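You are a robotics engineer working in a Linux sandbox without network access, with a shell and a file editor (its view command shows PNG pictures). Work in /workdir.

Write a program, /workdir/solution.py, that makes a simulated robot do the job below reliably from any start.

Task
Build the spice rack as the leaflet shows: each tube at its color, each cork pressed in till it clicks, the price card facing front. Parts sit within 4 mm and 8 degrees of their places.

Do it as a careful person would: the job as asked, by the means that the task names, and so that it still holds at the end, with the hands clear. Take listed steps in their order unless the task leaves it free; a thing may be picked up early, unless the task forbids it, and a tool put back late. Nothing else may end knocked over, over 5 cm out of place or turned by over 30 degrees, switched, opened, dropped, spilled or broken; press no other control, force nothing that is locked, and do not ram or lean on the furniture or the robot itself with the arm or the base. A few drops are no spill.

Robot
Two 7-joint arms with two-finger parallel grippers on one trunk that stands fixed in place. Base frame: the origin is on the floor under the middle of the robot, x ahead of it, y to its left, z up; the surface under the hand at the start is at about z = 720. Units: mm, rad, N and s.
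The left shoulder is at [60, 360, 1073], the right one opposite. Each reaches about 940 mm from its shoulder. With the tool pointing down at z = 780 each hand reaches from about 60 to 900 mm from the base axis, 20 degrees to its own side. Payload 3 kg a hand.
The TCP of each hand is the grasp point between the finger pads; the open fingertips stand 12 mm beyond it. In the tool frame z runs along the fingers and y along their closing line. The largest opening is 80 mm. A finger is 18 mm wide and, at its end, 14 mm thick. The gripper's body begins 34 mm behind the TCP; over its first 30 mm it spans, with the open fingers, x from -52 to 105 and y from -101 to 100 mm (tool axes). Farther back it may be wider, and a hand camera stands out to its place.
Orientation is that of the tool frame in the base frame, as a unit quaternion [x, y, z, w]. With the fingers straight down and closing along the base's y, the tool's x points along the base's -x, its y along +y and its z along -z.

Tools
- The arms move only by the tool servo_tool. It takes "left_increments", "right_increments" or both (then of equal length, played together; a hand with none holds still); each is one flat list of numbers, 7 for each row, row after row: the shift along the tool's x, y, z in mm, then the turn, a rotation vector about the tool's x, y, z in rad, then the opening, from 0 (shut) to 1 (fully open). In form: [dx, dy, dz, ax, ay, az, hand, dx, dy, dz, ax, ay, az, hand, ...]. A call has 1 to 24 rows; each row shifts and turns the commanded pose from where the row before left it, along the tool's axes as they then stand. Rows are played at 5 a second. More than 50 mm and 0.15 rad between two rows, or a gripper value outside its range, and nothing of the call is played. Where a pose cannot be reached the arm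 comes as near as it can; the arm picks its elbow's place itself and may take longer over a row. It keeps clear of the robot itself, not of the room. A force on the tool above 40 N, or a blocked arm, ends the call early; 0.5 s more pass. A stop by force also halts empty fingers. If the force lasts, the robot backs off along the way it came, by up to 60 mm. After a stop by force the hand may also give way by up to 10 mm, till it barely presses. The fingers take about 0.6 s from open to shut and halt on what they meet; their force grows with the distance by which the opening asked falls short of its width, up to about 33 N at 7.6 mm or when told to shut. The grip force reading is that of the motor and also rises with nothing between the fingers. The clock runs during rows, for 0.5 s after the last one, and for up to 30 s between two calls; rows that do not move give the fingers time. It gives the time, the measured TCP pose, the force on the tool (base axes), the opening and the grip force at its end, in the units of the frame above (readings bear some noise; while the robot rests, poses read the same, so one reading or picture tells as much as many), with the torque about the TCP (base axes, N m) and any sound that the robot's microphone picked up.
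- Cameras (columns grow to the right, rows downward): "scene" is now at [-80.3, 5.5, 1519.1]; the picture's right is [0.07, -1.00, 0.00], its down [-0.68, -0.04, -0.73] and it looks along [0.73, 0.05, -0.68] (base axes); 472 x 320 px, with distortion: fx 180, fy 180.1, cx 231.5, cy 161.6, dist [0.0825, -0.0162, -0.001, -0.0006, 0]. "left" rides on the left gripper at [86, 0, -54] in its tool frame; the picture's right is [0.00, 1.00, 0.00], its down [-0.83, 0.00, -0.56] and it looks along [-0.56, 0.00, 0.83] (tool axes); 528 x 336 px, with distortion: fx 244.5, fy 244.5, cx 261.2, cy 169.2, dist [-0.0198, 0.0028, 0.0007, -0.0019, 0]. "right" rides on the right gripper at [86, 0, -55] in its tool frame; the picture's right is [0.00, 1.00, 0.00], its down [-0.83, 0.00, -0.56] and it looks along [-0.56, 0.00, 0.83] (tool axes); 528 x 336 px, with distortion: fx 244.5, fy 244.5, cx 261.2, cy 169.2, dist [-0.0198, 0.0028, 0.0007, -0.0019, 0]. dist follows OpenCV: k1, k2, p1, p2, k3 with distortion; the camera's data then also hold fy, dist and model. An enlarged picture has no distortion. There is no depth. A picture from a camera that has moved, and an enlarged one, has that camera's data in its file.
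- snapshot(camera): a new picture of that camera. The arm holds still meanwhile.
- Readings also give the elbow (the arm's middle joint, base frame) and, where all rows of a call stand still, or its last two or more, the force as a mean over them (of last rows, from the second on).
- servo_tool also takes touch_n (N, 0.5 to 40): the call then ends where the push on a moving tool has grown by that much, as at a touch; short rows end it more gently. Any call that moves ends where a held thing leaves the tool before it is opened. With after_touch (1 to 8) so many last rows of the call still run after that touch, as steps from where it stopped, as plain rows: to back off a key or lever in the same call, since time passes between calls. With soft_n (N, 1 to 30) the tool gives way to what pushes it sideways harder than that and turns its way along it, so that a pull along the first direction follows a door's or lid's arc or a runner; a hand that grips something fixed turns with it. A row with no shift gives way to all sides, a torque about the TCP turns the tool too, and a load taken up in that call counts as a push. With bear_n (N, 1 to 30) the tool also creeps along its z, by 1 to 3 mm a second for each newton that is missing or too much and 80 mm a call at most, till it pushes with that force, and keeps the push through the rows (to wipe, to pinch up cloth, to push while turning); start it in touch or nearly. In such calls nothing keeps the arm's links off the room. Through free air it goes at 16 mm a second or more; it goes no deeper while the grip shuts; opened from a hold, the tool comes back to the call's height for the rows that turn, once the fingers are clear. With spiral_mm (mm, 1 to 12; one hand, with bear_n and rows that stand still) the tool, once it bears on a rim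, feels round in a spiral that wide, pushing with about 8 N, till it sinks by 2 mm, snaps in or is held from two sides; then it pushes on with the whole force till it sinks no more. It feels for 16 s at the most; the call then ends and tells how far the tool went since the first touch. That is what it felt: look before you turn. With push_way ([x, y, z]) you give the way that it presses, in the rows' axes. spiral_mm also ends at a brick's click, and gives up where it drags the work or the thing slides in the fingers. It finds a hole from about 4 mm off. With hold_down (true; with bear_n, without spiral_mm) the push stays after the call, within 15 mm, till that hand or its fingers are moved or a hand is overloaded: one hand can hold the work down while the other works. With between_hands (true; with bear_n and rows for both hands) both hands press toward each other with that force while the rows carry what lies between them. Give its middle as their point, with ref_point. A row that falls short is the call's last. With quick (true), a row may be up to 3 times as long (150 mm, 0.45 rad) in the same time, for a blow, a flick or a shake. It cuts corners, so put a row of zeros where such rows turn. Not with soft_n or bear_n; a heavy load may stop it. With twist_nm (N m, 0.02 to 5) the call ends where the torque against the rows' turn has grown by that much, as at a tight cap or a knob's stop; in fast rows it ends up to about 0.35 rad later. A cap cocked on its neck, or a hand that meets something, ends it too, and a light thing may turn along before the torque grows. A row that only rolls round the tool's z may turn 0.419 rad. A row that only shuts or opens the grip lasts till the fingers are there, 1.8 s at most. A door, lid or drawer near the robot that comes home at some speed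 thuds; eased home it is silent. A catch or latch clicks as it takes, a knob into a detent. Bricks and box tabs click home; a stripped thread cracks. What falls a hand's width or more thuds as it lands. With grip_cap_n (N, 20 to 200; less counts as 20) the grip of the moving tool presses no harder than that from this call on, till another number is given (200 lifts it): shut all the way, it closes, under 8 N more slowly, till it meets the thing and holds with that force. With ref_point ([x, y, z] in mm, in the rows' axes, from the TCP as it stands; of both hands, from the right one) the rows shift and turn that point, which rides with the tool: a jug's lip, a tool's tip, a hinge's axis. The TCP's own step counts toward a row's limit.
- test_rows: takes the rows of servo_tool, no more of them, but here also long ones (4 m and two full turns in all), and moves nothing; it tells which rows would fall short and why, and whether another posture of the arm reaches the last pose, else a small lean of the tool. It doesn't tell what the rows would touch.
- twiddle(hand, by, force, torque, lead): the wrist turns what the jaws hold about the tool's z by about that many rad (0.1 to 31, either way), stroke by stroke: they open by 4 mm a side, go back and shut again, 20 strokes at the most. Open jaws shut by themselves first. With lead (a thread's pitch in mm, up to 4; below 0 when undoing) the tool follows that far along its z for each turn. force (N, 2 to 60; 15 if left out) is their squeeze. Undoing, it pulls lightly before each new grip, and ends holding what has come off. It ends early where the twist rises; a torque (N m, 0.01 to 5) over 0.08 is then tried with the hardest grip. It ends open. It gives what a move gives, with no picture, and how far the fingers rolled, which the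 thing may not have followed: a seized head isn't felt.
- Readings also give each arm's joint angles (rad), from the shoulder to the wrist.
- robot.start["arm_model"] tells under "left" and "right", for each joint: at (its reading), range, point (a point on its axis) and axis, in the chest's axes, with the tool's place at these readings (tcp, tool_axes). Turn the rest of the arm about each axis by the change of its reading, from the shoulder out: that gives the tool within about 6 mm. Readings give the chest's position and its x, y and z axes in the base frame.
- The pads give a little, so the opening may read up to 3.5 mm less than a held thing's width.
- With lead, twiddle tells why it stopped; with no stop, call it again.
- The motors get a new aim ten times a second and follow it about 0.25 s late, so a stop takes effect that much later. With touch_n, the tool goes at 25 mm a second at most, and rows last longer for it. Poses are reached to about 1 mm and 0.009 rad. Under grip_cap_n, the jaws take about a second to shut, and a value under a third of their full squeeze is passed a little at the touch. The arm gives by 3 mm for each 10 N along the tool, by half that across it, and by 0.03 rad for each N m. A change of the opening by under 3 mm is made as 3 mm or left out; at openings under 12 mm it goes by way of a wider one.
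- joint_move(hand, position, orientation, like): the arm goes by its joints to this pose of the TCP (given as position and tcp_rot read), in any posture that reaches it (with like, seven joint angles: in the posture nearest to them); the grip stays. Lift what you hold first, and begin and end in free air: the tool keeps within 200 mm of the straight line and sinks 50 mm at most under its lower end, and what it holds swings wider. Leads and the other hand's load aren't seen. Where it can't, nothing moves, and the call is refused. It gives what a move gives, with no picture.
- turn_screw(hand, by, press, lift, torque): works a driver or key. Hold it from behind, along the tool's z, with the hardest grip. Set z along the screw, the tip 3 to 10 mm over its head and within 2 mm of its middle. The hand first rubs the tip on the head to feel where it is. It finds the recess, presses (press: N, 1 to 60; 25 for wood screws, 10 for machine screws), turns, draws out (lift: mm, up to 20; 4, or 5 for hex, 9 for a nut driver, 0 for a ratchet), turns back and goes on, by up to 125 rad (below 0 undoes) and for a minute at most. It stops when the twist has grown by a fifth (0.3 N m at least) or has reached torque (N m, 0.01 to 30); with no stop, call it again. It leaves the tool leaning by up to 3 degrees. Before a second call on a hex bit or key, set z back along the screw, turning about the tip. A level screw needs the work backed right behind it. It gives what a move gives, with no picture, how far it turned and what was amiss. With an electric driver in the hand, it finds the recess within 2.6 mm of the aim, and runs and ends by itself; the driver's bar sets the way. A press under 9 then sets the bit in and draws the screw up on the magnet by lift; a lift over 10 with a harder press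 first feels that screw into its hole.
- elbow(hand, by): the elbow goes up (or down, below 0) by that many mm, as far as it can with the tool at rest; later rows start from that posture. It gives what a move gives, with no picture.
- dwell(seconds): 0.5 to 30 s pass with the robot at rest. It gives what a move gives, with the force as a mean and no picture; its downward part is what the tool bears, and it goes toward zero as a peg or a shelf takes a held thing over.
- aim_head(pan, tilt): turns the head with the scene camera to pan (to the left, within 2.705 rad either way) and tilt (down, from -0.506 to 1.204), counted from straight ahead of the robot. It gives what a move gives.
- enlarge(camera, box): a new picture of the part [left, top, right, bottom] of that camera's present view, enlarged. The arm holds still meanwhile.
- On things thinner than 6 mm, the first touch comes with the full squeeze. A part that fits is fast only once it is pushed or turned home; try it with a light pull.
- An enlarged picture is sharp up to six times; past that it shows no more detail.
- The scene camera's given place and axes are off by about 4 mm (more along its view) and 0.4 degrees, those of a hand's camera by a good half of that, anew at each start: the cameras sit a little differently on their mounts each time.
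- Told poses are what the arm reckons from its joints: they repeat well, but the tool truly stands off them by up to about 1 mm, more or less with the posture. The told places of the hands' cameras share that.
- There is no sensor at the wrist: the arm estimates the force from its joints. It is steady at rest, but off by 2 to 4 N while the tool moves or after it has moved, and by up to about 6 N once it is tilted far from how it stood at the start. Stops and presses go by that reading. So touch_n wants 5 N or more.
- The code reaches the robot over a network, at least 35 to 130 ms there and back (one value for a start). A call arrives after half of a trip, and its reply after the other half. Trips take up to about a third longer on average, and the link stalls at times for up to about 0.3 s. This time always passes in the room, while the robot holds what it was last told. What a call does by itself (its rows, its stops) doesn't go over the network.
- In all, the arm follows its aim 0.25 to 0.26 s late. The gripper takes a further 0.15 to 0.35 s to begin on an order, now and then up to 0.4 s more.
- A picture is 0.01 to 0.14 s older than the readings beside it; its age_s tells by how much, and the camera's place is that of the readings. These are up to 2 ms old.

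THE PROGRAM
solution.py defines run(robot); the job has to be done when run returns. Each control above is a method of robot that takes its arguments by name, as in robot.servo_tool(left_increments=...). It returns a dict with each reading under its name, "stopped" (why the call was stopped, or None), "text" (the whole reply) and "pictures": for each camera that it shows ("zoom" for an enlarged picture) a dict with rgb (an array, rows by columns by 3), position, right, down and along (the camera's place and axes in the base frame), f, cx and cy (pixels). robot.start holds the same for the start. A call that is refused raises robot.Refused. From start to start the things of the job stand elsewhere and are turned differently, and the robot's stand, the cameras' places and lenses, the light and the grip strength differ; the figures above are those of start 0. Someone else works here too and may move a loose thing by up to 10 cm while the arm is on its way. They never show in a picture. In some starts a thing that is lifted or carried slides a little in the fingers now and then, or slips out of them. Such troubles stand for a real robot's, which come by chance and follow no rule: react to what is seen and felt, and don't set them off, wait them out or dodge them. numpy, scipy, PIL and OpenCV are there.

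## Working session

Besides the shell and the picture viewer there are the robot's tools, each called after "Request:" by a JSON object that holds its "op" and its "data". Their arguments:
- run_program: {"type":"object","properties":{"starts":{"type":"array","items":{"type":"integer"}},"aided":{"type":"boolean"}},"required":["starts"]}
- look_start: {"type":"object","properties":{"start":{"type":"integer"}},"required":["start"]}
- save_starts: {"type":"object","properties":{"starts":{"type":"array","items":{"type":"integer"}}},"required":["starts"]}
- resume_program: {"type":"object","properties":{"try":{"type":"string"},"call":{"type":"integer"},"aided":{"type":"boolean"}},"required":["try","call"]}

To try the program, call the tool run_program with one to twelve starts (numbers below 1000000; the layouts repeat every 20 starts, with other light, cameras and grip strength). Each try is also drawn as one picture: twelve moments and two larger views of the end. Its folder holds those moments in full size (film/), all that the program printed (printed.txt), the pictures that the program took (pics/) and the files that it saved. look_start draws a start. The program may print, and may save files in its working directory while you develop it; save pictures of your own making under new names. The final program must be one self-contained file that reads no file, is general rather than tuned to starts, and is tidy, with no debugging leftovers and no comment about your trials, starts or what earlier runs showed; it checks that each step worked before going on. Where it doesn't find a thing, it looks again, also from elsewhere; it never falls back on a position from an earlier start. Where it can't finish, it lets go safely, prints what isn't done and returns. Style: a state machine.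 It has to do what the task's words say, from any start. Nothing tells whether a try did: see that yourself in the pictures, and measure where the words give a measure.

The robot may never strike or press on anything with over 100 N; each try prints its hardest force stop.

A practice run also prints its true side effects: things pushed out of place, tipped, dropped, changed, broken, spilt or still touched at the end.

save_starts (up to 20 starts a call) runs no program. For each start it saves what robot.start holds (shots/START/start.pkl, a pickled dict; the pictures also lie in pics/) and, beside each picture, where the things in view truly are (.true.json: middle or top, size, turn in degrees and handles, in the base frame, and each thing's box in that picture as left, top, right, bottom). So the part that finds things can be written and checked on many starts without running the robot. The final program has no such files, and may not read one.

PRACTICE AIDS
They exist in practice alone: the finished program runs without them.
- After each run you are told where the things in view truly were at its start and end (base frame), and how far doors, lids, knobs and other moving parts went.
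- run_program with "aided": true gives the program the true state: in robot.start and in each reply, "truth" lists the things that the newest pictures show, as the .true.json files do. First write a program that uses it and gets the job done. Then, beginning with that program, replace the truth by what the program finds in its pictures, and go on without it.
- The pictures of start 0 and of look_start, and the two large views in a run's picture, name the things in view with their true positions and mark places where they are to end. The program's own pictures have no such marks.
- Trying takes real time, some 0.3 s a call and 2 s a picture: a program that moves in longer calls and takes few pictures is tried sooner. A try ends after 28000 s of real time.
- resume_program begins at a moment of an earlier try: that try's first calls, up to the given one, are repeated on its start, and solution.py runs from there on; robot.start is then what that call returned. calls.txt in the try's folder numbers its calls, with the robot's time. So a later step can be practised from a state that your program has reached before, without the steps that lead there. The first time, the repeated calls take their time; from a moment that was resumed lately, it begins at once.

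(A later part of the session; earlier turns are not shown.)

Request:
{"op": "run_program", "data": {"starts": [50,51,52,53,54], "aided": true}}

```text
start 50: the program ran to its end; ended at 1367 s after 735 calls; force stops 0; side effects: none; picture: runs/048_start50/film.png
truly, at the start (base frame, mm): dark rack end middle [672.0, 305.0, 767.0], turned -90.0 degrees; dark rack end middle [672.0, 375.0, 767.0], turned -90.0 degrees; holed rack rail middle [677.0, 70.0, 745.0], turned -90.0 degrees; yellow turmeric tube middle [857.0, 393.0, 779.0], turned -90.0 degrees; red paprika tube middle [767.0, 341.0, 779.0], turned -90.0 degrees; green matcha tube middle [857.0, 289.0, 779.0], turned -90.0 degrees; cream garlic tube middle [767.0, 445.0, 779.0], turned -90.0 degrees; brown cacao tube middle [767.0, 289.0, 779.0], turned -90.0 degrees; pink rock salt tube middle [857.0, 341.0, 779.0], turned -90.0 degrees; black nigella tube middle [767.0, 393.0, 779.0], turned -90.0 degrees; purple beet tube middle [857.0, 445.0, 779.0], turned -90.0 degrees; spice price card middle [667.0, -175.0, 754.0], turned -90.0 degrees; cork stopper middle [747.0, -155.0, 744.0], turned 90.0 degrees; cork stopper middle [747.0, -207.0, 744.0], turned 90.0 degrees; cork stopper middle [747.0, -259.0, 744.0], turned 90.0 degrees; cork stopper middle [747.0, -311.0, 744.0], turned 90.0 degrees
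truly, at the end (base frame, mm): dark rack end middle [825.0, -81.0, 772.0], turned -90.0 degrees; dark rack end middle [824.0, 223.0, 772.0], turned -90.0 degrees; holed rack rail middle [825.0, 71.0, 801.0], turned -90.0 degrees; yellow turmeric tube middle [823.0, 190.0, 785.0], turned -136.0 degrees; red paprika tube middle [823.0, 156.0, 785.0], turned -143.0 degrees; green matcha tube middle [823.0, 122.0, 785.0], turned -155.0 degrees; cream garlic tube middle [824.0, 88.0, 785.0], turned -153.0 degrees; brown cacao tube middle [825.0, 53.0, 785.0], turned -139.0 degrees; pink rock salt tube middle [825.0, 19.0, 785.0], turned -162.0 degrees; black nigella tube middle [824.0, -14.0, 785.0], turned 109.0 degrees; purple beet tube middle [824.0, -48.0, 785.0], turned -151.0 degrees; spice price card middle [783.0, 70.0, 760.0], turned -90.0 degrees; cork stopper middle [823.0, 190.0, 837.0], turned 65.0 degrees; cork stopper middle [823.0, 122.0, 837.0], turned 83.0 degrees; cork stopper middle [825.0, 53.0, 837.0], turned 136.0 degrees; cork stopper middle [824.0, -14.0, 837.0], turned 139.0 degrees
carry: lost
carry: lost
carry: lost
carry: lost
carry: lost
the rack is built

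start 51: the program ran to its end; ended at 1044 s after 572 calls; force stops 0; side effects: none; picture: runs/048_start51/film.png
truly, at the start (base frame, mm): dark rack end middle [672.0, 305.0, 767.0], turned -90.0 degrees; dark rack end middle [672.0, 375.0, 767.0], turned -90.0 degrees; holed rack rail middle [677.0, 70.0, 745.0], turned -90.0 degrees; yellow turmeric tube middle [857.0, 393.0, 779.0], turned -90.0 degrees; red paprika tube middle [767.0, 341.0, 779.0], turned -90.0 degrees; green matcha tube middle [857.0, 289.0, 779.0], turned -90.0 degrees; cream garlic tube middle [767.0, 445.0, 779.0], turned -90.0 degrees; brown cacao tube middle [767.0, 289.0, 779.0], turned -90.0 degrees; pink rock salt tube middle [857.0, 341.0, 779.0], turned -90.0 degrees; black nigella tube middle [767.0, 393.0, 779.0], turned -90.0 degrees; purple beet tube middle [857.0, 445.0, 779.0], turned -90.0 degrees; spice price card middle [667.0, -175.0, 754.0], turned -90.0 degrees; cork stopper middle [747.0, -155.0, 744.0], turned 90.0 degrees; cork stopper middle [747.0, -207.0, 744.0], turned 90.0 degrees; cork stopper middle [747.0, -259.0, 744.0], turned 90.0 degrees; cork stopper middle [747.0, -311.0, 744.0], turned 90.0 degrees
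truly, at the end (base frame, mm): dark rack end middle [824.0, -83.0, 772.0], turned -90.0 degrees; dark rack end middle [824.0, 221.0, 772.0], turned -90.0 degrees; holed rack rail middle [824.0, 68.0, 801.0], turned -90.0 degrees; yellow turmeric tube middle [824.0, 188.0, 785.0], turned -145.0 degrees; red paprika tube middle [823.0, 154.0, 785.0], turned -142.0 degrees; green matcha tube middle [823.0, 120.0, 785.0], turned -141.0 degrees; cream garlic tube middle [824.0, 85.0, 785.0], turned -152.0 degrees; brown cacao tube middle [824.0, 50.0, 785.0], turned -140.0 degrees; pink rock salt tube middle [824.0, 16.0, 785.0], turned -144.0 degrees; black nigella tube middle [823.0, -17.0, 785.0], turned -148.0 degrees; purple beet tube middle [823.0, -51.0, 785.0], turned -161.0 degrees; spice price card middle [781.0, 68.0, 760.0], turned -90.0 degrees; cork stopper middle [824.0, 188.0, 837.0], turned 66.0 degrees; cork stopper middle [823.0, 120.0, 837.0], turned 77.0 degrees; cork stopper middle [824.0, 50.0, 837.0], turned 135.0 degrees; cork stopper middle [823.0, -17.0, 837.0], turned 136.0 degrees
carry: stopped in row 7 (left hand): the held thing left the tool; the commanded pose is now the measured one
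choose: no tube is in sight and within reach
the rack is built

start 52: the program ran to its end; ended at 850 s after 536 calls; force stops 0; side effects: none; picture: runs/048_start52/film.png
truly, at the start (base frame, mm): dark rack end middle [672.0, 305.0, 767.0], turned -90.0 degrees; dark rack end middle [672.0, 375.0, 767.0], turned -90.0 degrees; holed rack rail middle [677.0, 70.0, 745.0], turned -90.0 degrees; yellow turmeric tube middle [857.0, 393.0, 779.0], turned -90.0 degrees; red paprika tube middle [767.0, 341.0, 779.0], turned -90.0 degrees; green matcha tube middle [857.0, 289.0, 779.0], turned -90.0 degrees; cream garlic tube middle [767.0, 445.0, 779.0], turned -90.0 degrees; brown cacao tube middle [767.0, 289.0, 779.0], turned -90.0 degrees; pink rock salt tube middle [857.0, 341.0, 779.0], turned -90.0 degrees; black nigella tube middle [767.0, 393.0, 779.0], turned -90.0 degrees; purple beet tube middle [857.0, 445.0, 779.0], turned -90.0 degrees; spice price card middle [667.0, -175.0, 754.0], turned -90.0 degrees; cork stopper middle [747.0, -155.0, 744.0], turned 90.0 degrees; cork stopper middle [747.0, -207.0, 744.0], turned 90.0 degrees; cork stopper middle [747.0, -259.0, 744.0], turned 90.0 degrees; cork stopper middle [747.0, -311.0, 744.0], turned 90.0 degrees
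truly, at the end (base frame, mm): dark rack end middle [824.0, -81.0, 772.0], turned -90.0 degrees; dark rack end middle [825.0, 223.0, 772.0], turned -90.0 degrees; holed rack rail middle [824.0, 70.0, 801.0], turned -90.0 degrees; yellow turmeric tube middle [823.0, 190.0, 785.0], turned -146.0 degrees; red paprika tube middle [823.0, 156.0, 785.0], turned -142.0 degrees; green matcha tube middle [823.0, 122.0, 785.0], turned -139.0 degrees; cream garlic tube middle [825.0, 87.0, 785.0], turned -153.0 degrees; brown cacao tube middle [824.0, 53.0, 785.0], turned -138.0 degrees; pink rock salt tube middle [823.0, 19.0, 785.0], turned -145.0 degrees; black nigella tube middle [824.0, -16.0, 785.0], turned -146.0 degrees; purple beet tube middle [823.0, -49.0, 785.0], turned -152.0 degrees; spice price card middle [783.0, 70.0, 760.0], turned -90.0 degrees; cork stopper middle [823.0, 190.0, 837.0], turned 64.0 degrees; cork stopper middle [824.0, 53.0, 837.0], turned 123.0 degrees; cork stopper middle [823.0, 19.0, 837.0], turned 135.0 degrees; cork stopper middle [823.0, -49.0, 837.0], turned 140.0 degrees
the rack is built

start 53: the program ran to its end; ended at 1486 s after 714 calls; force stops 0; side effects: none; picture: runs/048_start53/film.png
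truly, at the start (base frame, mm): dark rack end middle [672.0, 305.0, 767.0], turned -90.0 degrees; dark rack end middle [672.0, 375.0, 767.0], turned -90.0 degrees; holed rack rail middle [677.0, 70.0, 745.0], turned -90.0 degrees; yellow turmeric tube middle [857.0, 393.0, 779.0], turned -90.0 degrees; red paprika tube middle [767.0, 341.0, 779.0], turned -90.0 degrees; green matcha tube middle [857.0, 289.0, 779.0], turned -90.0 degrees; cream garlic tube middle [767.0, 445.0, 779.0], turned -90.0 degrees; brown cacao tube middle [767.0, 289.0, 779.0], turned -90.0 degrees; pink rock salt tube middle [857.0, 341.0, 779.0], turned -90.0 degrees; black nigella tube middle [767.0, 393.0, 779.0], turned -90.0 degrees; purple beet tube middle [857.0, 445.0, 779.0], turned -90.0 degrees; spice price card middle [667.0, -175.0, 754.0], turned -90.0 degrees; cork stopper middle [747.0, -155.0, 744.0], turned 90.0 degrees; cork stopper middle [747.0, -207.0, 744.0], turned 90.0 degrees; cork stopper middle [747.0, -259.0, 744.0], turned 90.0 degrees; cork stopper middle [747.0, -311.0, 744.0], turned 90.0 degrees
truly, at the end (base frame, mm): dark rack end middle [825.0, -81.0, 772.0], turned -90.0 degrees; dark rack end middle [824.0, 222.0, 772.0], turned -90.0 degrees; holed rack rail middle [825.0, 71.0, 801.0], turned -90.0 degrees; yellow turmeric tube middle [824.0, 190.0, 785.0], turned -141.0 degrees; red paprika tube middle [825.0, 156.0, 785.0], turned -143.0 degrees; green matcha tube middle [824.0, 122.0, 785.0], turned -140.0 degrees; cream garlic tube middle [824.0, 87.0, 785.0], turned -165.0 degrees; brown cacao tube middle [824.0, 53.0, 785.0], turned -136.0 degrees; pink rock salt tube middle [824.0, 20.0, 785.0], turned -146.0 degrees; black nigella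 tube middle [824.0, -15.0, 785.0], turned -159.0 degrees; purple beet tube middle [824.0, -48.0, 785.0], turned -151.0 degrees; spice price card middle [667.0, -175.0, 754.0], turned -90.0 degrees; cork stopper middle [824.0, 190.0, 837.0], turned 66.0 degrees; cork stopper middle [708.0, -204.0, 741.0], turned 69.0 degrees; cork stopper middle [824.0, 87.0, 837.0], turned 134.0 degrees; cork stopper middle [824.0, -15.0, 837.0], turned 138.0 degrees
carry: lost
carry: lost
carry: lost
carry: stopped in row 4 (right hand): the held thing left the tool; the commanded pose is now the measured one
carry: lost
choose: no cork is in sight and within reach
choose: no cork is in sight and within reach
choose: no cork is in sight and within reach
choose: no cork is in sight and within reach
choose: no cork is in sight and within reach
not done: cork, card

start 54: the program ran to its end; ended at 1254 s after 685 calls; force stops 0; side effects: none; picture: runs/048_start54/film.png
truly, at the start (base frame, mm): dark rack end middle [672.0, 305.0, 767.0], turned -90.0 degrees; dark rack end middle [672.0, 375.0, 767.0], turned -90.0 degrees; holed rack rail middle [677.0, 70.0, 745.0], turned -90.0 degrees; yellow turmeric tube middle [857.0, 393.0, 779.0], turned -90.0 degrees; red paprika tube middle [767.0, 341.0, 779.0], turned -90.0 degrees; green matcha tube middle [857.0, 289.0, 779.0], turned -90.0 degrees; cream garlic tube middle [767.0, 445.0, 779.0], turned -90.0 degrees; brown cacao tube middle [767.0, 289.0, 779.0], turned -90.0 degrees; pink rock salt tube middle [857.0, 341.0, 779.0], turned -90.0 degrees; black nigella tube middle [767.0, 393.0, 779.0], turned -90.0 degrees; purple beet tube middle [857.0, 445.0, 779.0], turned -90.0 degrees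; spice price card middle [667.0, -175.0, 754.0], turned -90.0 degrees; cork stopper middle [747.0, -155.0, 744.0], turned 90.0 degrees; cork stopper middle [747.0, -207.0, 744.0], turned 90.0 degrees; cork stopper middle [747.0, -259.0, 744.0], turned 90.0 degrees; cork stopper middle [747.0, -311.0, 744.0], turned 90.0 degrees
truly, at the end (base frame, mm): dark rack end middle [825.0, -82.0, 772.0], turned -89.0 degrees; dark rack end middle [825.0, 223.0, 772.0], turned -90.0 degrees; holed rack rail middle [825.0, 71.0, 801.0], turned -90.0 degrees; yellow turmeric tube middle [823.0, 190.0, 785.0], turned -146.0 degrees; red paprika tube middle [824.0, 156.0, 785.0], turned -143.0 degrees; green matcha tube middle [824.0, 122.0, 785.0], turned -140.0 degrees; cream garlic tube middle [824.0, 87.0, 785.0], turned -151.0 degrees; brown cacao tube middle [824.0, 53.0, 785.0], turned -141.0 degrees; pink rock salt tube middle [824.0, 19.0, 785.0], turned -135.0 degrees; black nigella tube middle [825.0, -16.0, 785.0], turned -147.0 degrees; purple beet tube middle [824.0, -49.0, 785.0], turned -153.0 degrees; spice price card middle [782.0, 70.0, 760.0], turned -90.0 degrees; cork stopper middle [823.0, 190.0, 837.0], turned 65.0 degrees; cork stopper middle [824.0, 122.0, 837.0], turned 81.0 degrees; cork stopper middle [824.0, 53.0, 837.0], turned 136.0 degrees; cork stopper middle [825.0, -16.0, 837.0], turned 138.0 degrees
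carry: lost
carry: lost
carry: lost
carry: lost
carry: lost
the rack is built
```

```bash
cd /workdir && cp -r src src_048 2>/dev/null; python3 dev/sm.py 048 | tail -80; grep STRAY runs/048_start53/log.txt | head -30; ls runs | tail -10
```

```text
048_start50
ticket None 
raill y71 #76: INJECT rail 91 [0.2 0.9 0. ] RACK0.6 search -> CHOOSE call 109 
yellowl y190 #128: INJECT yellow 109 [-0.  -0.2  0. ] THUD RACK0.2 search -> CHOOSE call 164 
blackl y-14 #277: INJECT black 115 [-0.3  0.9  0. ] RACK0.7 search -> CHOOSE call 308 
blackl y-14 #356: h(-19,38,30) spiral[-1.3,-1.3,-11.8] in-0.7 
corkl y190 #404: INJECT cork 63 [-0.3 -0.3  0. ] RACK0.1 search -> CHOOSE call 436 
corkr y20 #608: INJECT cork 86 [-0.9 -0.5  0. ] RACK0.3 search -> CHOOSE call 640 
cardr y71 #706: #716 UNWIND right [0.023, -0.199, 0.042, h(-10,13,45) spiral[-0.4,-2.1,0.1] in1.0 end 1366.1 calls 735
048_start51
ticket {'left': (1.8, 0), 'right': (0, 7 
purplel y-48 #233: TROUBLE carry stopped in row 7 (left hand): the held thing left the tool; the commanded pose is now the measur RACK0.2 search -> CHOOSE call 263 
blackl y-14 #263: h(-21,40,30) in-1.4 TROUBLE choose no tube is in sight and within reach call 286 RACK0.5 search -> CHOOSE call 311 
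cardr y71 #542: #552 UNWIND right [-0.106, -0.202, 0.168 h(-9,13,45) spiral[-2.2,-2.1,-3.4] in-2.9 end 1043.4 calls 572
048_start52
ticket {'left': (0, 7), 'right': (1.8, 0 
cardr y70 #505: #515 UNWIND right [-0.033, -0.202, 0.098 h(-10,15,45) in0.4 end 849.4 calls 536
048_start53
ticket None 
endl y-82 #30: INJECT end 77 [-0.7 -0.   0. ] RACK0.3 search -> CHOOSE call 61 
yellowl y189 #124: INJECT yellow 44 [-0.   0.1  0. ] RACK0.4 search -> CHOOSE call 161 
creaml y87 #232: INJECT cream 122 [-0.1 -0.6  0. ] THUD RACK0.4 search -> CHOOSE call 263 
corkr y87 #488: TROUBLE carry stopped in row 4 (right hand): the held thing left the tool; the commanded pose is now the measu RACK0.1 search -> CHOOSE call 520 
corkr y19 #560: INJECT cork 129 [-0.5  0.9  0. ] THUD RACK0.5 search -> CHOOSE call 591 
corkr y-15 #613: h(-6,14,30) in1.5 click TROUBLE choose no cork is in sight and within reach call 635 RACK0.3 search -> CHOOSE call 660 TROUBLE choose no cork is in sight and within reach call 660 RACK0.3 search -> CHOOSE call 678 TROUBLE choose no cork is in sight and within reach call 678 RACK0.0 search -> CHOOSE call 696 TROUBLE choose no cork is in sight and within reach call 696 RACK0.3 search -> CHOOSE call 714 TROUBLE choose no cork is in sight and within reach call 714 end 1486.2 calls 714
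048_start54
ticket None 
endl y-82 #30: INJECT end 43 [0.5 0.5 0. ] RACK0.1 search -> CHOOSE call 61 
pinkl y19 #235: h(-19,38,30) spiral[0.1,0.5,-1.4] in-1.9 
blackl y-15 #260: INJECT black 71 [0.7 0.6 0. ] RACK0.3 search -> CHOOSE call 295 
purplel y-49 #317: INJECT purple 84 [-0.1 -0.1  0. ] RACK0.4 search -> CHOOSE call 348 
corkr y-48 #567: INJECT cork 39 [ 0.1 -0.   0. ] RACK0.3 search -> CHOOSE call 599 
cardr y70 #621: INJECT card 118 [ 0.2 -0.4  0. ] THUD #645 UNWIND right [0.253, -0.225, -0.18, RACK0.2 search -> CHOOSE call 656 
cardr y70 #656: h(-10,15,43) in0.3 end 1252.5 calls 685
  STRAY cork [ 708.2 -204.8  740.6] lean 180 head 180 true [708.0, -204.0, 741.0] yaw 69.0 tilt 180 err [ 0.2 -0.8 -0.4]
  STRAY cork [ 708.5 -204.5  741.4] lean 180 head 180 true [708.0, -204.0, 741.0] yaw 69.0 tilt 180 err [ 0.5 -0.5  0.4]
  STRAY cork [ 708.2 -204.8  741.4] lean 180 head 180 true [708.0, -204.0, 741.0] yaw 69.0 tilt 180 err [ 0.2 -0.8  0.4]
  STRAY cork [ 708.3 -204.7  741.4] lean 180 head 180 true [708.0, -204.0, 741.0] yaw 69.0 tilt 180 err [ 0.3 -0.7  0.4]
  STRAY cork [ 708.5 -204.7  741.4] lean 180 head 180 true [708.0, -204.0, 741.0] yaw 69.0 tilt 180 err [ 0.5 -0.7  0.4]
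  STRAY cork [ 708.4 -204.6  740.7] lean 180 head 180 true [708.0, -204.0, 741.0] yaw 69.0 tilt 180 err [ 0.4 -0.6 -0.3]
046_start2023
047_start46
047_start47
047_start48
047_start49
048_start50
048_start51
048_start52
048_start53
048_start54/workdir/dev/sm.py:21: SyntaxWarning: invalid escape sequence '\d'
  if '-a' not in sys.argv: text='\n'.join(x for x in text.split('\n') if re.search('INJECT|UNWIND|ticket|TAMP|RACK|MISS|spiral|NOCL|BAD|TROUB|Error|search|end \d|THUD|CARRY|FINISH',x))
```

```bash
cd /workdir && wc -l src/*.py && cat src/build.sh && sed -n 1,420p src/final.py
```

```text
   296 src/a_geo.py
   288 src/b_vis.py
   187 src/c_arm.py
   854 src/d_job.py
  1625 src/final.py
   105 src/harness.py
     1 src/stop_survey.py
    11 src/x_cam.py
    30 src/x_cam2.py
    32 src/x_drop.py
    18 src/x_inj.py
     4 src/x_j.py
     9 src/x_probe.py
    43 src/x_res.py
    50 src/x_res2.py
    34 src/x_scen.py
  3587 total
cd /workdir/src; cat a_geo.py b_vis.py c_arm.py d_job.py > final.py; cat final.py harness.py $1 > ../solution.py; python3 -m py_compile ../solution.py && wc -l final.py
"""Builds the spice rack in the leaflet's order: ends, rail, tubes, corks, price card.

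Every part is found and measured by fitting its outline to the hand cameras' pictures.
While one hand carries a part, the other looks at it from the side, so that a part which
has slid in the fingers is still set in straight.  Lengths are in mm, angles in degrees.
"""
import itertools
from contextlib import suppress
from copy import copy
from dataclasses import dataclass
from enum import Enum, auto
from functools import cached_property

import cv2
import numpy as np
from numpy.linalg import inv, norm
from scipy.ndimage import map_coordinates
from scipy.optimize import least_squares, linear_sum_assignment
from scipy.spatial.transform import Rotation

X, Y, Z = np.eye(3)
UPRIGHT = 20.0    # the most that a part leans which still counts as standing


# ---------------------------------------------------------------- poses (4 x 4 matrices)

def frame(position=(0, 0, 0), axes=np.eye(3)):
    pose = np.eye(4)
    pose[:3, :3], pose[:3, 3] = axes, position
    return pose


def turn(axis, degrees=1.0):
    return frame(axes=Rotation.from_rotvec(np.multiply(axis, degrees), degrees=True).as_matrix())


def moved(pose, step, basis):
    """The pose after a step (shift, then rotation vector) along and about the basis' axes."""
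    return basis @ frame(step[:3]) @ turn(step[3:]) @ inv(basis) @ pose


def raised(pose, height):
    return frame(height * Z) @ pose


def place(pose, points):
    return np.asarray(points, float) @ pose[:3, :3].T + pose[:3, 3]


def spot(pose):
    return pose[:3, 3]


def unit(vectors):
    return vectors / np.maximum(norm(vectors, axis=-1, keepdims=True), 1e-9)


def bearing(vector):
    return np.degrees(np.arctan2(vector[1], vector[0]))


def angle_between(a, b):
    return np.degrees(np.arccos(np.clip(a @ b, -1, 1)))


def lean_of(pose, against=np.eye(4)):
    return angle_between(pose[:3, 2], against[:3, 2])


def lies(pose):
    return UPRIGHT < lean_of(pose) < 180 - UPRIGHT


def rotation_vector(pose):
    return Rotation.from_matrix(pose[:3, :3]).as_rotvec(degrees=True)


def wrapped(degrees, period=360):
    return (degrees + period / 2) % period - period / 2


def attitude(heading, pitch):
    """Fingers down, camera toward the heading; a positive pitch lifts the camera's side."""
    return turn(Z, heading) @ turn(Y, -pitch) @ turn(X, 180)


# ---------------------------------------------------------------- shapes
# An outline is an array of rows: point, direction of the edge, and the way out of the
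# shape's colour (zero where the edge is no part of the coloured silhouette).

def line(start, end, outward=(0, 0, 0)):
    start, end = np.asarray(start, float), np.asarray(end, float)
    length = norm(end - start)
    count = int(np.clip(length / 3, 1, 24))
    points = start + np.outer((np.arange(count) + 1) / (count + 1), end - start)
    return np.hstack([points, np.tile([*(end - start) / length, *outward], (count, 1))])


def ring(centre, diameter, count=24):
    angles = np.arange(count) * 2 * np.pi / count
    radial = np.stack([np.cos(angles), np.sin(angles), 0 * angles], axis=1)
    return np.hstack([centre + radial * diameter / 2, np.cross(Z, radial), 0 * radial])


def oblong(centre, depth, width):
    corners = [np.add(centre, (a * depth / 2, b * width / 2, 0))
               for a, b in ((-1, -1), (1, -1), (1, 1), (-1, 1))]
    return np.vstack([line(corners[i - 1], corners[i]) for i in range(4)])


class Box:
    """A solid block; its outline is what an eye at some point sees of its edges."""
    clear = False

    def __init__(self, centre, size):
        self.centre, self.half = np.array(centre, float), np.array(size, float) / 2

    def contains(self, points, margin=0.0):
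        return (abs(points - self.centre) < self.half + margin).all(axis=-1)

    def outline(self, eye):
        rows = []
        for along, first, second in ((X, Y, Z), (Y, Z, X), (Z, X, Y)):
            for a, b in itertools.product((first, -first), (second, -second)):
                middle = self.centre + (a + b) * self.half
                facing = [(eye - middle) @ side > 0 for side in (a, b)]
                if any(facing):
                    outward = 0 * a if all(facing) else b if facing[0] else a
                    rows.append(line(middle - along * self.half, middle + along * self.half, outward))
        return np.vstack(rows) if rows else np.empty((0, 9))


class Cylinder:
    """A solid round the z axis; a clear one hides nothing and has no colour."""

    def __init__(self, bottom, top, diameter, clear=False):
        self.centre = Z * (bottom + top) / 2
        self.half = np.array([diameter, diameter, top - bottom]) / 2
        self.clear = clear

    def contains(self, points, margin=0.0):
        offset = points - self.centre
        return ((norm(offset[..., :2], axis=-1) < self.half[0] + margin)
                & (abs(offset[..., 2]) < self.half[2] + margin))

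    def outline(self, eye):
        radius, rows = self.half[0], []
        for cap in (Z, -Z):
            middle = self.centre + cap * self.half
            rim = ring(middle, 2 * radius)
            radial = (rim[:, :3] - middle) / radius
            wall_seen = ((eye - rim[:, :3]) * radial).sum(axis=1) > 0
            cap_seen = (eye - middle) @ cap > 0
            rim[:, 6:] = (radial if cap_seen else cap) * (wall_seen != cap_seen)[:, None]
            rows.append(rim[wall_seen | cap_seen])
        distance = norm(eye[:2])
        if distance > radius:
            for side in (-1, 1):
                radial = turn(Z, bearing(eye) + side * np.degrees(np.arccos(radius / distance)))[:3, 0]
                middle = self.centre + radius * radial
                rows.append(line(middle - Z * self.half, middle + Z * self.half, radial))
        rows = np.vstack(rows)
        rows[:, 6:] *= not self.clear
        return rows


class Shape:
    """Solids, the edges of holes in their top, and core points that show the shape's colour."""

    def __init__(self, solids, marks=(), core=()):
        self.solids, self.marks, self.core = solids, list(marks), np.reshape(core, (-1, 3))
        self.low = np.min([s.centre - s.half for s in solids], axis=0)
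        self.high = np.max([s.centre + s.half for s in solids], axis=0)
        self.radius = norm(np.maximum(-self.low, self.high))

    @cached_property
    def edge_points(self):
        eyes = np.full(3, -1e3), np.full(3, 1e3)
        return np.vstack([solid.outline(eye)[:, :3] for solid in self.solids for eye in eyes])

    def lowest(self, pose):
        return place(pose, self.edge_points)[:, 2].min()

    def foot(self, pose):
        """The point under the first solid's middle, on what the shape rests on."""
        return place(pose, self.solids[0].centre) * (1, 1, 0) + self.lowest(pose) * Z

    def resting(self, heading, lean):
        """A pose with its foot at the origin."""
        pose = turn(Z, heading) @ turn(Y, -lean)
        return frame(-self.foot(pose)) @ pose

    def rests(self, lean):
        """Resting poses with this lean, all the way round."""
        return [self.resting(heading, lean) for heading in range(0, 360, 18 if lean % 180 else 360)]

    def upended(self, pose):
        """The pose end for end, on the same foot."""
        other = pose @ turn(X, 180)
        return frame(self.foot(pose) - self.foot(other)) @ other

    def meets(self, other, pose, margin):
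        """Whether the other shape, at this pose in the own frame, comes within the margin."""
        return norm(spot(pose)) < self.radius + other.radius + margin and (
            self.contains(place(pose, other.edge_points), margin).any()
            or other.contains(place(inv(pose), self.edge_points), margin).any())

    def meets_any(self, pose, things, margin):
        """Whether, at this pose, it comes within the margin of one of the things: shapes with their poses."""
        return any(self.meets(shape, inv(pose) @ other, margin) for shape, other in things)

    def contains(self, points, margin=0.0):
        return np.any([solid.contains(points, margin) for solid in self.solids], axis=0)

    def hides(self, points, eye):
        rays = unit(eye - points)
        nearest = -(points * rays).sum(axis=1)
        close = (norm(points + nearest[:, None] * rays, axis=1) < self.radius) & (nearest > -self.radius)
        hidden = np.zeros(len(points), bool)
        if close.any():
            steps = np.maximum(nearest[close, None] + np.linspace(-1, 1, 60) * self.radius, 1.0)
            samples = points[close, None] + steps[..., None] * rays[close, None]
            inside = [solid.contains(samples, -0.3) for solid in self.solids if not solid.clear]
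            hidden[close] = np.any(inside, axis=(0, 2))
        return hidden

    def outline(self, eye):
        rows = np.vstack([solid.outline(eye) for solid in self.solids]
                         + [mark for mark in self.marks if eye[2] > mark[0, 2]])
        rows = rows[~self.hides(rows[:, :3], eye)]
        beyond = rows[:, :3] + rows[:, 6:]
        rows[self.contains(beyond, 0.1) | self.hides(beyond, eye), 6:] = 0
        return rows


def covered(points, things):
    """Which of the points lie in, over or under one of the things."""
    return np.any([shape.contains(place(inv(pose), points * (1, 1, 0) + spot(pose) * Z), 7)
                   for shape, pose in things], axis=0)


PALM = [Box((0, 0, -47), (38, 204, 26)), Box((0, 0, -90), (62, 204, 60)), Box((-39, 0, -67), (26, 40, 42))]
HAND_BODY = Shape(PALM + [Box((88, 0, -58), (34, 44, 42))])


def fingers(gap):
    return [Box((0, side * (gap / 2 + out), z), (19, thick, length))
            for side in (-1, 1) for out, thick, z, length in ((7, 15, 1.5, 22), (20, 14, -22, 26))]


def hand_shape(gap):
    return Shape(fingers(gap) + PALM)


class Fingertips(Shape):
    """The open fingers as their own camera sees them: the edges of the black pads and white backs."""
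    EDGES = ((40, 9.6, 53, 9.6), (40, -5.1, 50, -5.1), (49.1, 9, 49.1, -5), (54.2, 9, 54.2, -5))

    def outline(self, eye):
        return np.vstack([line((9, side * y0, z0), (9, side * y1, z1))
                          for y0, z0, y1, z1 in self.EDGES for side in (-1, 1)])


FINGERTIPS = Fingertips(fingers(80), core=[(9, side * y, z) for side in (-1, 1)
                                           for y in range(40, 50) for z in range(-4, 9)])

# The kit's parts, each about its own middle, with x away from the rack's front and z up.
HOLES = 34.0 * (3.5 - np.arange(8))
END_SLOTS = (-152.0, 152.0)
ROW, CARD_SLOT = 12.0, -30.0

BASE = Shape([Box((0, 0, 0), (86, 332, 18))],
             [ring((ROW, y, 9), 23.5, 12) for y in HOLES]
             + [oblong((ROW, y, 9), 31.5, 13.3) for y in END_SLOTS] + [oblong((CARD_SLOT, 0, 9), 4.2, 62)],
             [(x, y, 9) for x in (-36, -12, 36) for y in (-158, -100, -50, 50, 100, 158)])
RAIL = Shape([Box((0, 0, 0), (52, 332, 8))],
             [ring((0, y, 4), 23.8, 12) for y in HOLES] + [oblong((0, y, 4), 32, 13.5) for y in END_SLOTS],
             [(x, y, 4) for x in (-20, 20) for y in (-160, -100, -35, 35, 100, 160)])
END = Shape([Box((0, 0, 0), (52, 12, 50)), Box((0, 0, 30.5), (30, 12, 11)), Box((0, 0, -30.5), (30, 12, 11))],
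            core=[(x, 0, z) for x in (-21, 0, 21) for z in (0, 21)])
TUBE = Shape([Cylinder(-50, 35, 22), Cylinder(35, 50, 22, clear=True)],
             [ring(35 * Z, 17.4), ring(50 * Z, 17.4)],
             [(x, y, 31) for x in (-3, 3) for y in (-3, 3)] + [(0, 0, z) for z in range(-16, 25, 8)])
NECK = Shape([Cylinder(37, 50, 22)], core=[(x, y, z) for x in (-5, 5) for y in (-5, 5) for z in (42, 46)])
CORK = Shape([Cylinder(-2, 11, 24.2), Cylinder(-12, -2, 16.6)], [ring(12 * Z, 22)],
             [(x, y, 8) for x in (-6, 6) for y in (-6, 6)])
HOLDER = Shape([Cylinder(-30, 0, 90)])
CARD = Shape([Box((0, 0, 0), (3, 60, 50))], core=[(0, y, z) for y in (-26, 0, 26) for z in (-5, 24.5)])

# Colours: log(red / green), log(blue / green) and log brightness, all less the green board's.
WOOD, WALNUT, WHITE = (0.58, -0.17, 0.45), (0.66, -0.05, 0.0), (0.34, 0.14, 0.5)
SPICES = {"yellow": (0.68, -0.92, 0.0), "red": (1.3, -0.03, -0.35), "green": (0.04, -0.7, -0.15),
          "cream": (0.42, 0.0, 0.55), "brown": (0.69, -0.03, -0.45), "pink": (0.6, 0.15, 0.55),
          "black": (0.35, 0.18, -0.6), "purple": (0.92, 0.65, -0.3)}


# ---------------------------------------------------------------- seeing

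SEEN, FAIRLY_SEEN, PLAINLY_SEEN = 0.3, 0.4, 0.45    # the least scores of an outline that is really there


@dataclass
class Camera:
    """What has been learnt of one hand's camera: its pose on the hand and the board's colour in it."""
    mount: np.ndarray
    board: np.ndarray = None


class View:
    """One undistorted picture, with the pose of the hand that took it and the things that may hide a part."""
    DIRECTIONS = 8

    def __init__(self, picture, camera, hand, blockers=()):
        self.camera, self.hand, self.blockers = camera, hand, list(blockers)
        self.focal, self.centre = picture["f"], np.array([picture["cx"], picture["cy"]], float)
        rgb = np.asarray(picture["rgb"], np.float32)[..., :3]
        self.size = np.array(rgb.shape[1::-1])
        self.tone = 100 * np.log(cv2.GaussianBlur(rgb, (0, 0), 0.8) + 20)
        red, green, blue = cv2.split(np.log(cv2.GaussianBlur(rgb, (0, 0), 1.0) + 6))
        self.colours = np.dstack([red - green, blue - green, (red + green + blue) / 3])
        self.exposed = rgb[..., 1] < 245    # not burnt out
        self.cache = {}

    @property
    def pose(self):
        return self.hand @ self.camera.mount

    def project(self, points):
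        local = place(inv(self.pose), points)
        return self.centre + self.focal * local[..., :2] / np.maximum(local[..., 2:], 1.0)

    def pixel_size(self, point):
        return max(place(inv(self.pose), point)[2], 30.0) / self.focal

    def on_plane(self, pixels, height):
        local = np.column_stack([(pixels - self.centre) / self.focal, np.ones(len(pixels))])
        rays = local @ self.pose[:3, :3].T
        return spot(self.pose) + rays * (height - spot(self.pose)[2]) / np.minimum(rays[:, 2:], -0.05)

    def sees(self, points, others=()):
        pixels = self.project(points)
        seen = ((pixels > 3) & (pixels < self.size - 4)).all(axis=1)
        for shape, pose in [*self.blockers, *others]:
            back = inv(pose)
            seen[seen] = ~shape.hides(place(back, points[seen]), place(back, spot(self.pose)))
        return seen

    def sample(self, image, pixels, *layer):
        column, row = np.moveaxis(np.clip(np.rint(pixels), 0, self.size - 1).astype(np.intp), -1, 0)
        return image[(row, column, *layer)]

    def board_pixels(self):
        """The pixels that are green like the board, judged against the grey pads for the camera's cast."""
        pads = self.sample(self.colours, self.project(place(self.hand, FINGERTIPS.core)))
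        grey = np.median(pads[pads[:, 2] <= np.percentile(pads[:, 2], 40)], axis=0)
        red, blue, brightness = np.moveaxis(self.colours - grey, 2, 0)
        return (red < -0.17) & (blue > -0.38) & (blue < 0.05) & (brightness > -0.4)

    def colour_at(self, points):
        return np.median(self.sample(self.colours, self.project(points)), axis=0) - self.camera.board

    def likeness(self, colour):
        """Per pixel, 0 to 1: how like the colour it is, pale or vivid; with none, how unlike the board."""
        if colour not in self.cache:
            hue = np.array(colour or (0, 0))[:2]
            tint = (hue - WHITE[:2]) * bool(colour)
            offset = self.colours[..., :2] - self.camera.board[:2] - hue
            vivid = np.clip(offset @ tint / (tint @ tint + 1e-6), -0.25, 0.25)
            distance = norm(offset - vivid[..., None] * tint, axis=2)
            like = 1 / (1 + (distance / max(0.15, 0.25 * norm(tint))) ** 4)
            self.cache[colour] = (like if colour else 1 - like).astype(np.float32)
        return self.cache[colour]

    def likeness_at(self, colour, points):
        return self.sample(self.likeness(colour), self.project(points))

    def tone_at(self, pixels):
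        return np.stack([map_coordinates(channel, pixels.T[::-1], order=1, mode="nearest").T
                         for channel in np.moveaxis(self.tone, 2, 0)], axis=-1)

    def edge_maps(self, tolerance):
        """Per pixel and direction, 0 to 255: the strength of an edge within so many pixels."""
        tolerance = int(np.clip(round(tolerance), 0, 10))
        if tolerance not in self.cache:
            blur = 0.5 + 0.2 * tolerance
            tone = cv2.GaussianBlur(self.tone, (0, 0), blur)
            dx, dy = (cv2.Sobel(tone, cv2.CV_32F, *order) * (1 + blur) / 12 for order in ((1, 0), (0, 1)))
            angles = np.arange(self.DIRECTIONS) * np.pi / self.DIRECTIONS
            slopes = np.dstack([norm(dx * np.cos(a) + dy * np.sin(a), axis=2) for a in angles])
            excess = np.maximum(slopes - 2 * np.roll(slopes, self.DIRECTIONS // 2, axis=2) - 1, 0)
            strength = np.rint(255 * excess / (excess + 5)).astype(np.uint8)
            disc = cv2.getStructuringElement(cv2.MORPH_ELLIPSE, (2 * tolerance + 1,) * 2)
            self.cache[tolerance] = cv2.GaussianBlur(cv2.dilate(strength, disc), (0, 0), blur)
        return self.cache[tolerance]

    def outline(self, shape, pose, floor=-np.inf, others=()):
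        rows = shape.outline(place(inv(pose), spot(self.pose)))
        points = place(pose, rows[:, :3])
        return rows[self.sees(points, others) & (points[:, 2] > floor)]

    def trace(self, outline, pose):
        """The outline in the picture: its pixels, their normals, and which way is out (1, -1 or 0)."""
        pixels = self.project(place(pose, outline[:, :3]))
        along = unit(self.project(place(pose, outline[:, :3] + 0.1 * outline[:, 3:6])) - pixels)
        normals = along[:, ::-1] * (1, -1)
        outward = self.project(place(pose, outline[:, :3] + outline[:, 6:])) - pixels
        return pixels, normals, np.sign(np.round((outward * normals).sum(axis=1), 6))

    def agreement(self, outline, colour, pose, shifts, tolerance):
        """For each shift of the pose, the outline's summed support by edges and colour."""
        _, normals, outward = self.trace(outline, pose)
        pixels = self.project(place(pose, outline[:, :3]) + shifts[:, None])
        scale = self.pixel_size(spot(pose))
        layer = np.rint(np.arctan2(normals[:, 1], normals[:, 0]) * self.DIRECTIONS / np.pi).astype(int)
        edges = self.sample(self.edge_maps(tolerance / scale), pixels, layer % self.DIRECTIONS)
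        rim = outward != 0
        across = (normals * outward[:, None])[rim] * max((tolerance + 0.8) / scale, 2)
        like = self.likeness(colour)
        contrast = self.sample(like, pixels[:, rim] - across) - self.sample(like, pixels[:, rim] + across)
        return edges.sum(axis=1) / 255 + 0.5 * contrast.sum(axis=1)
```

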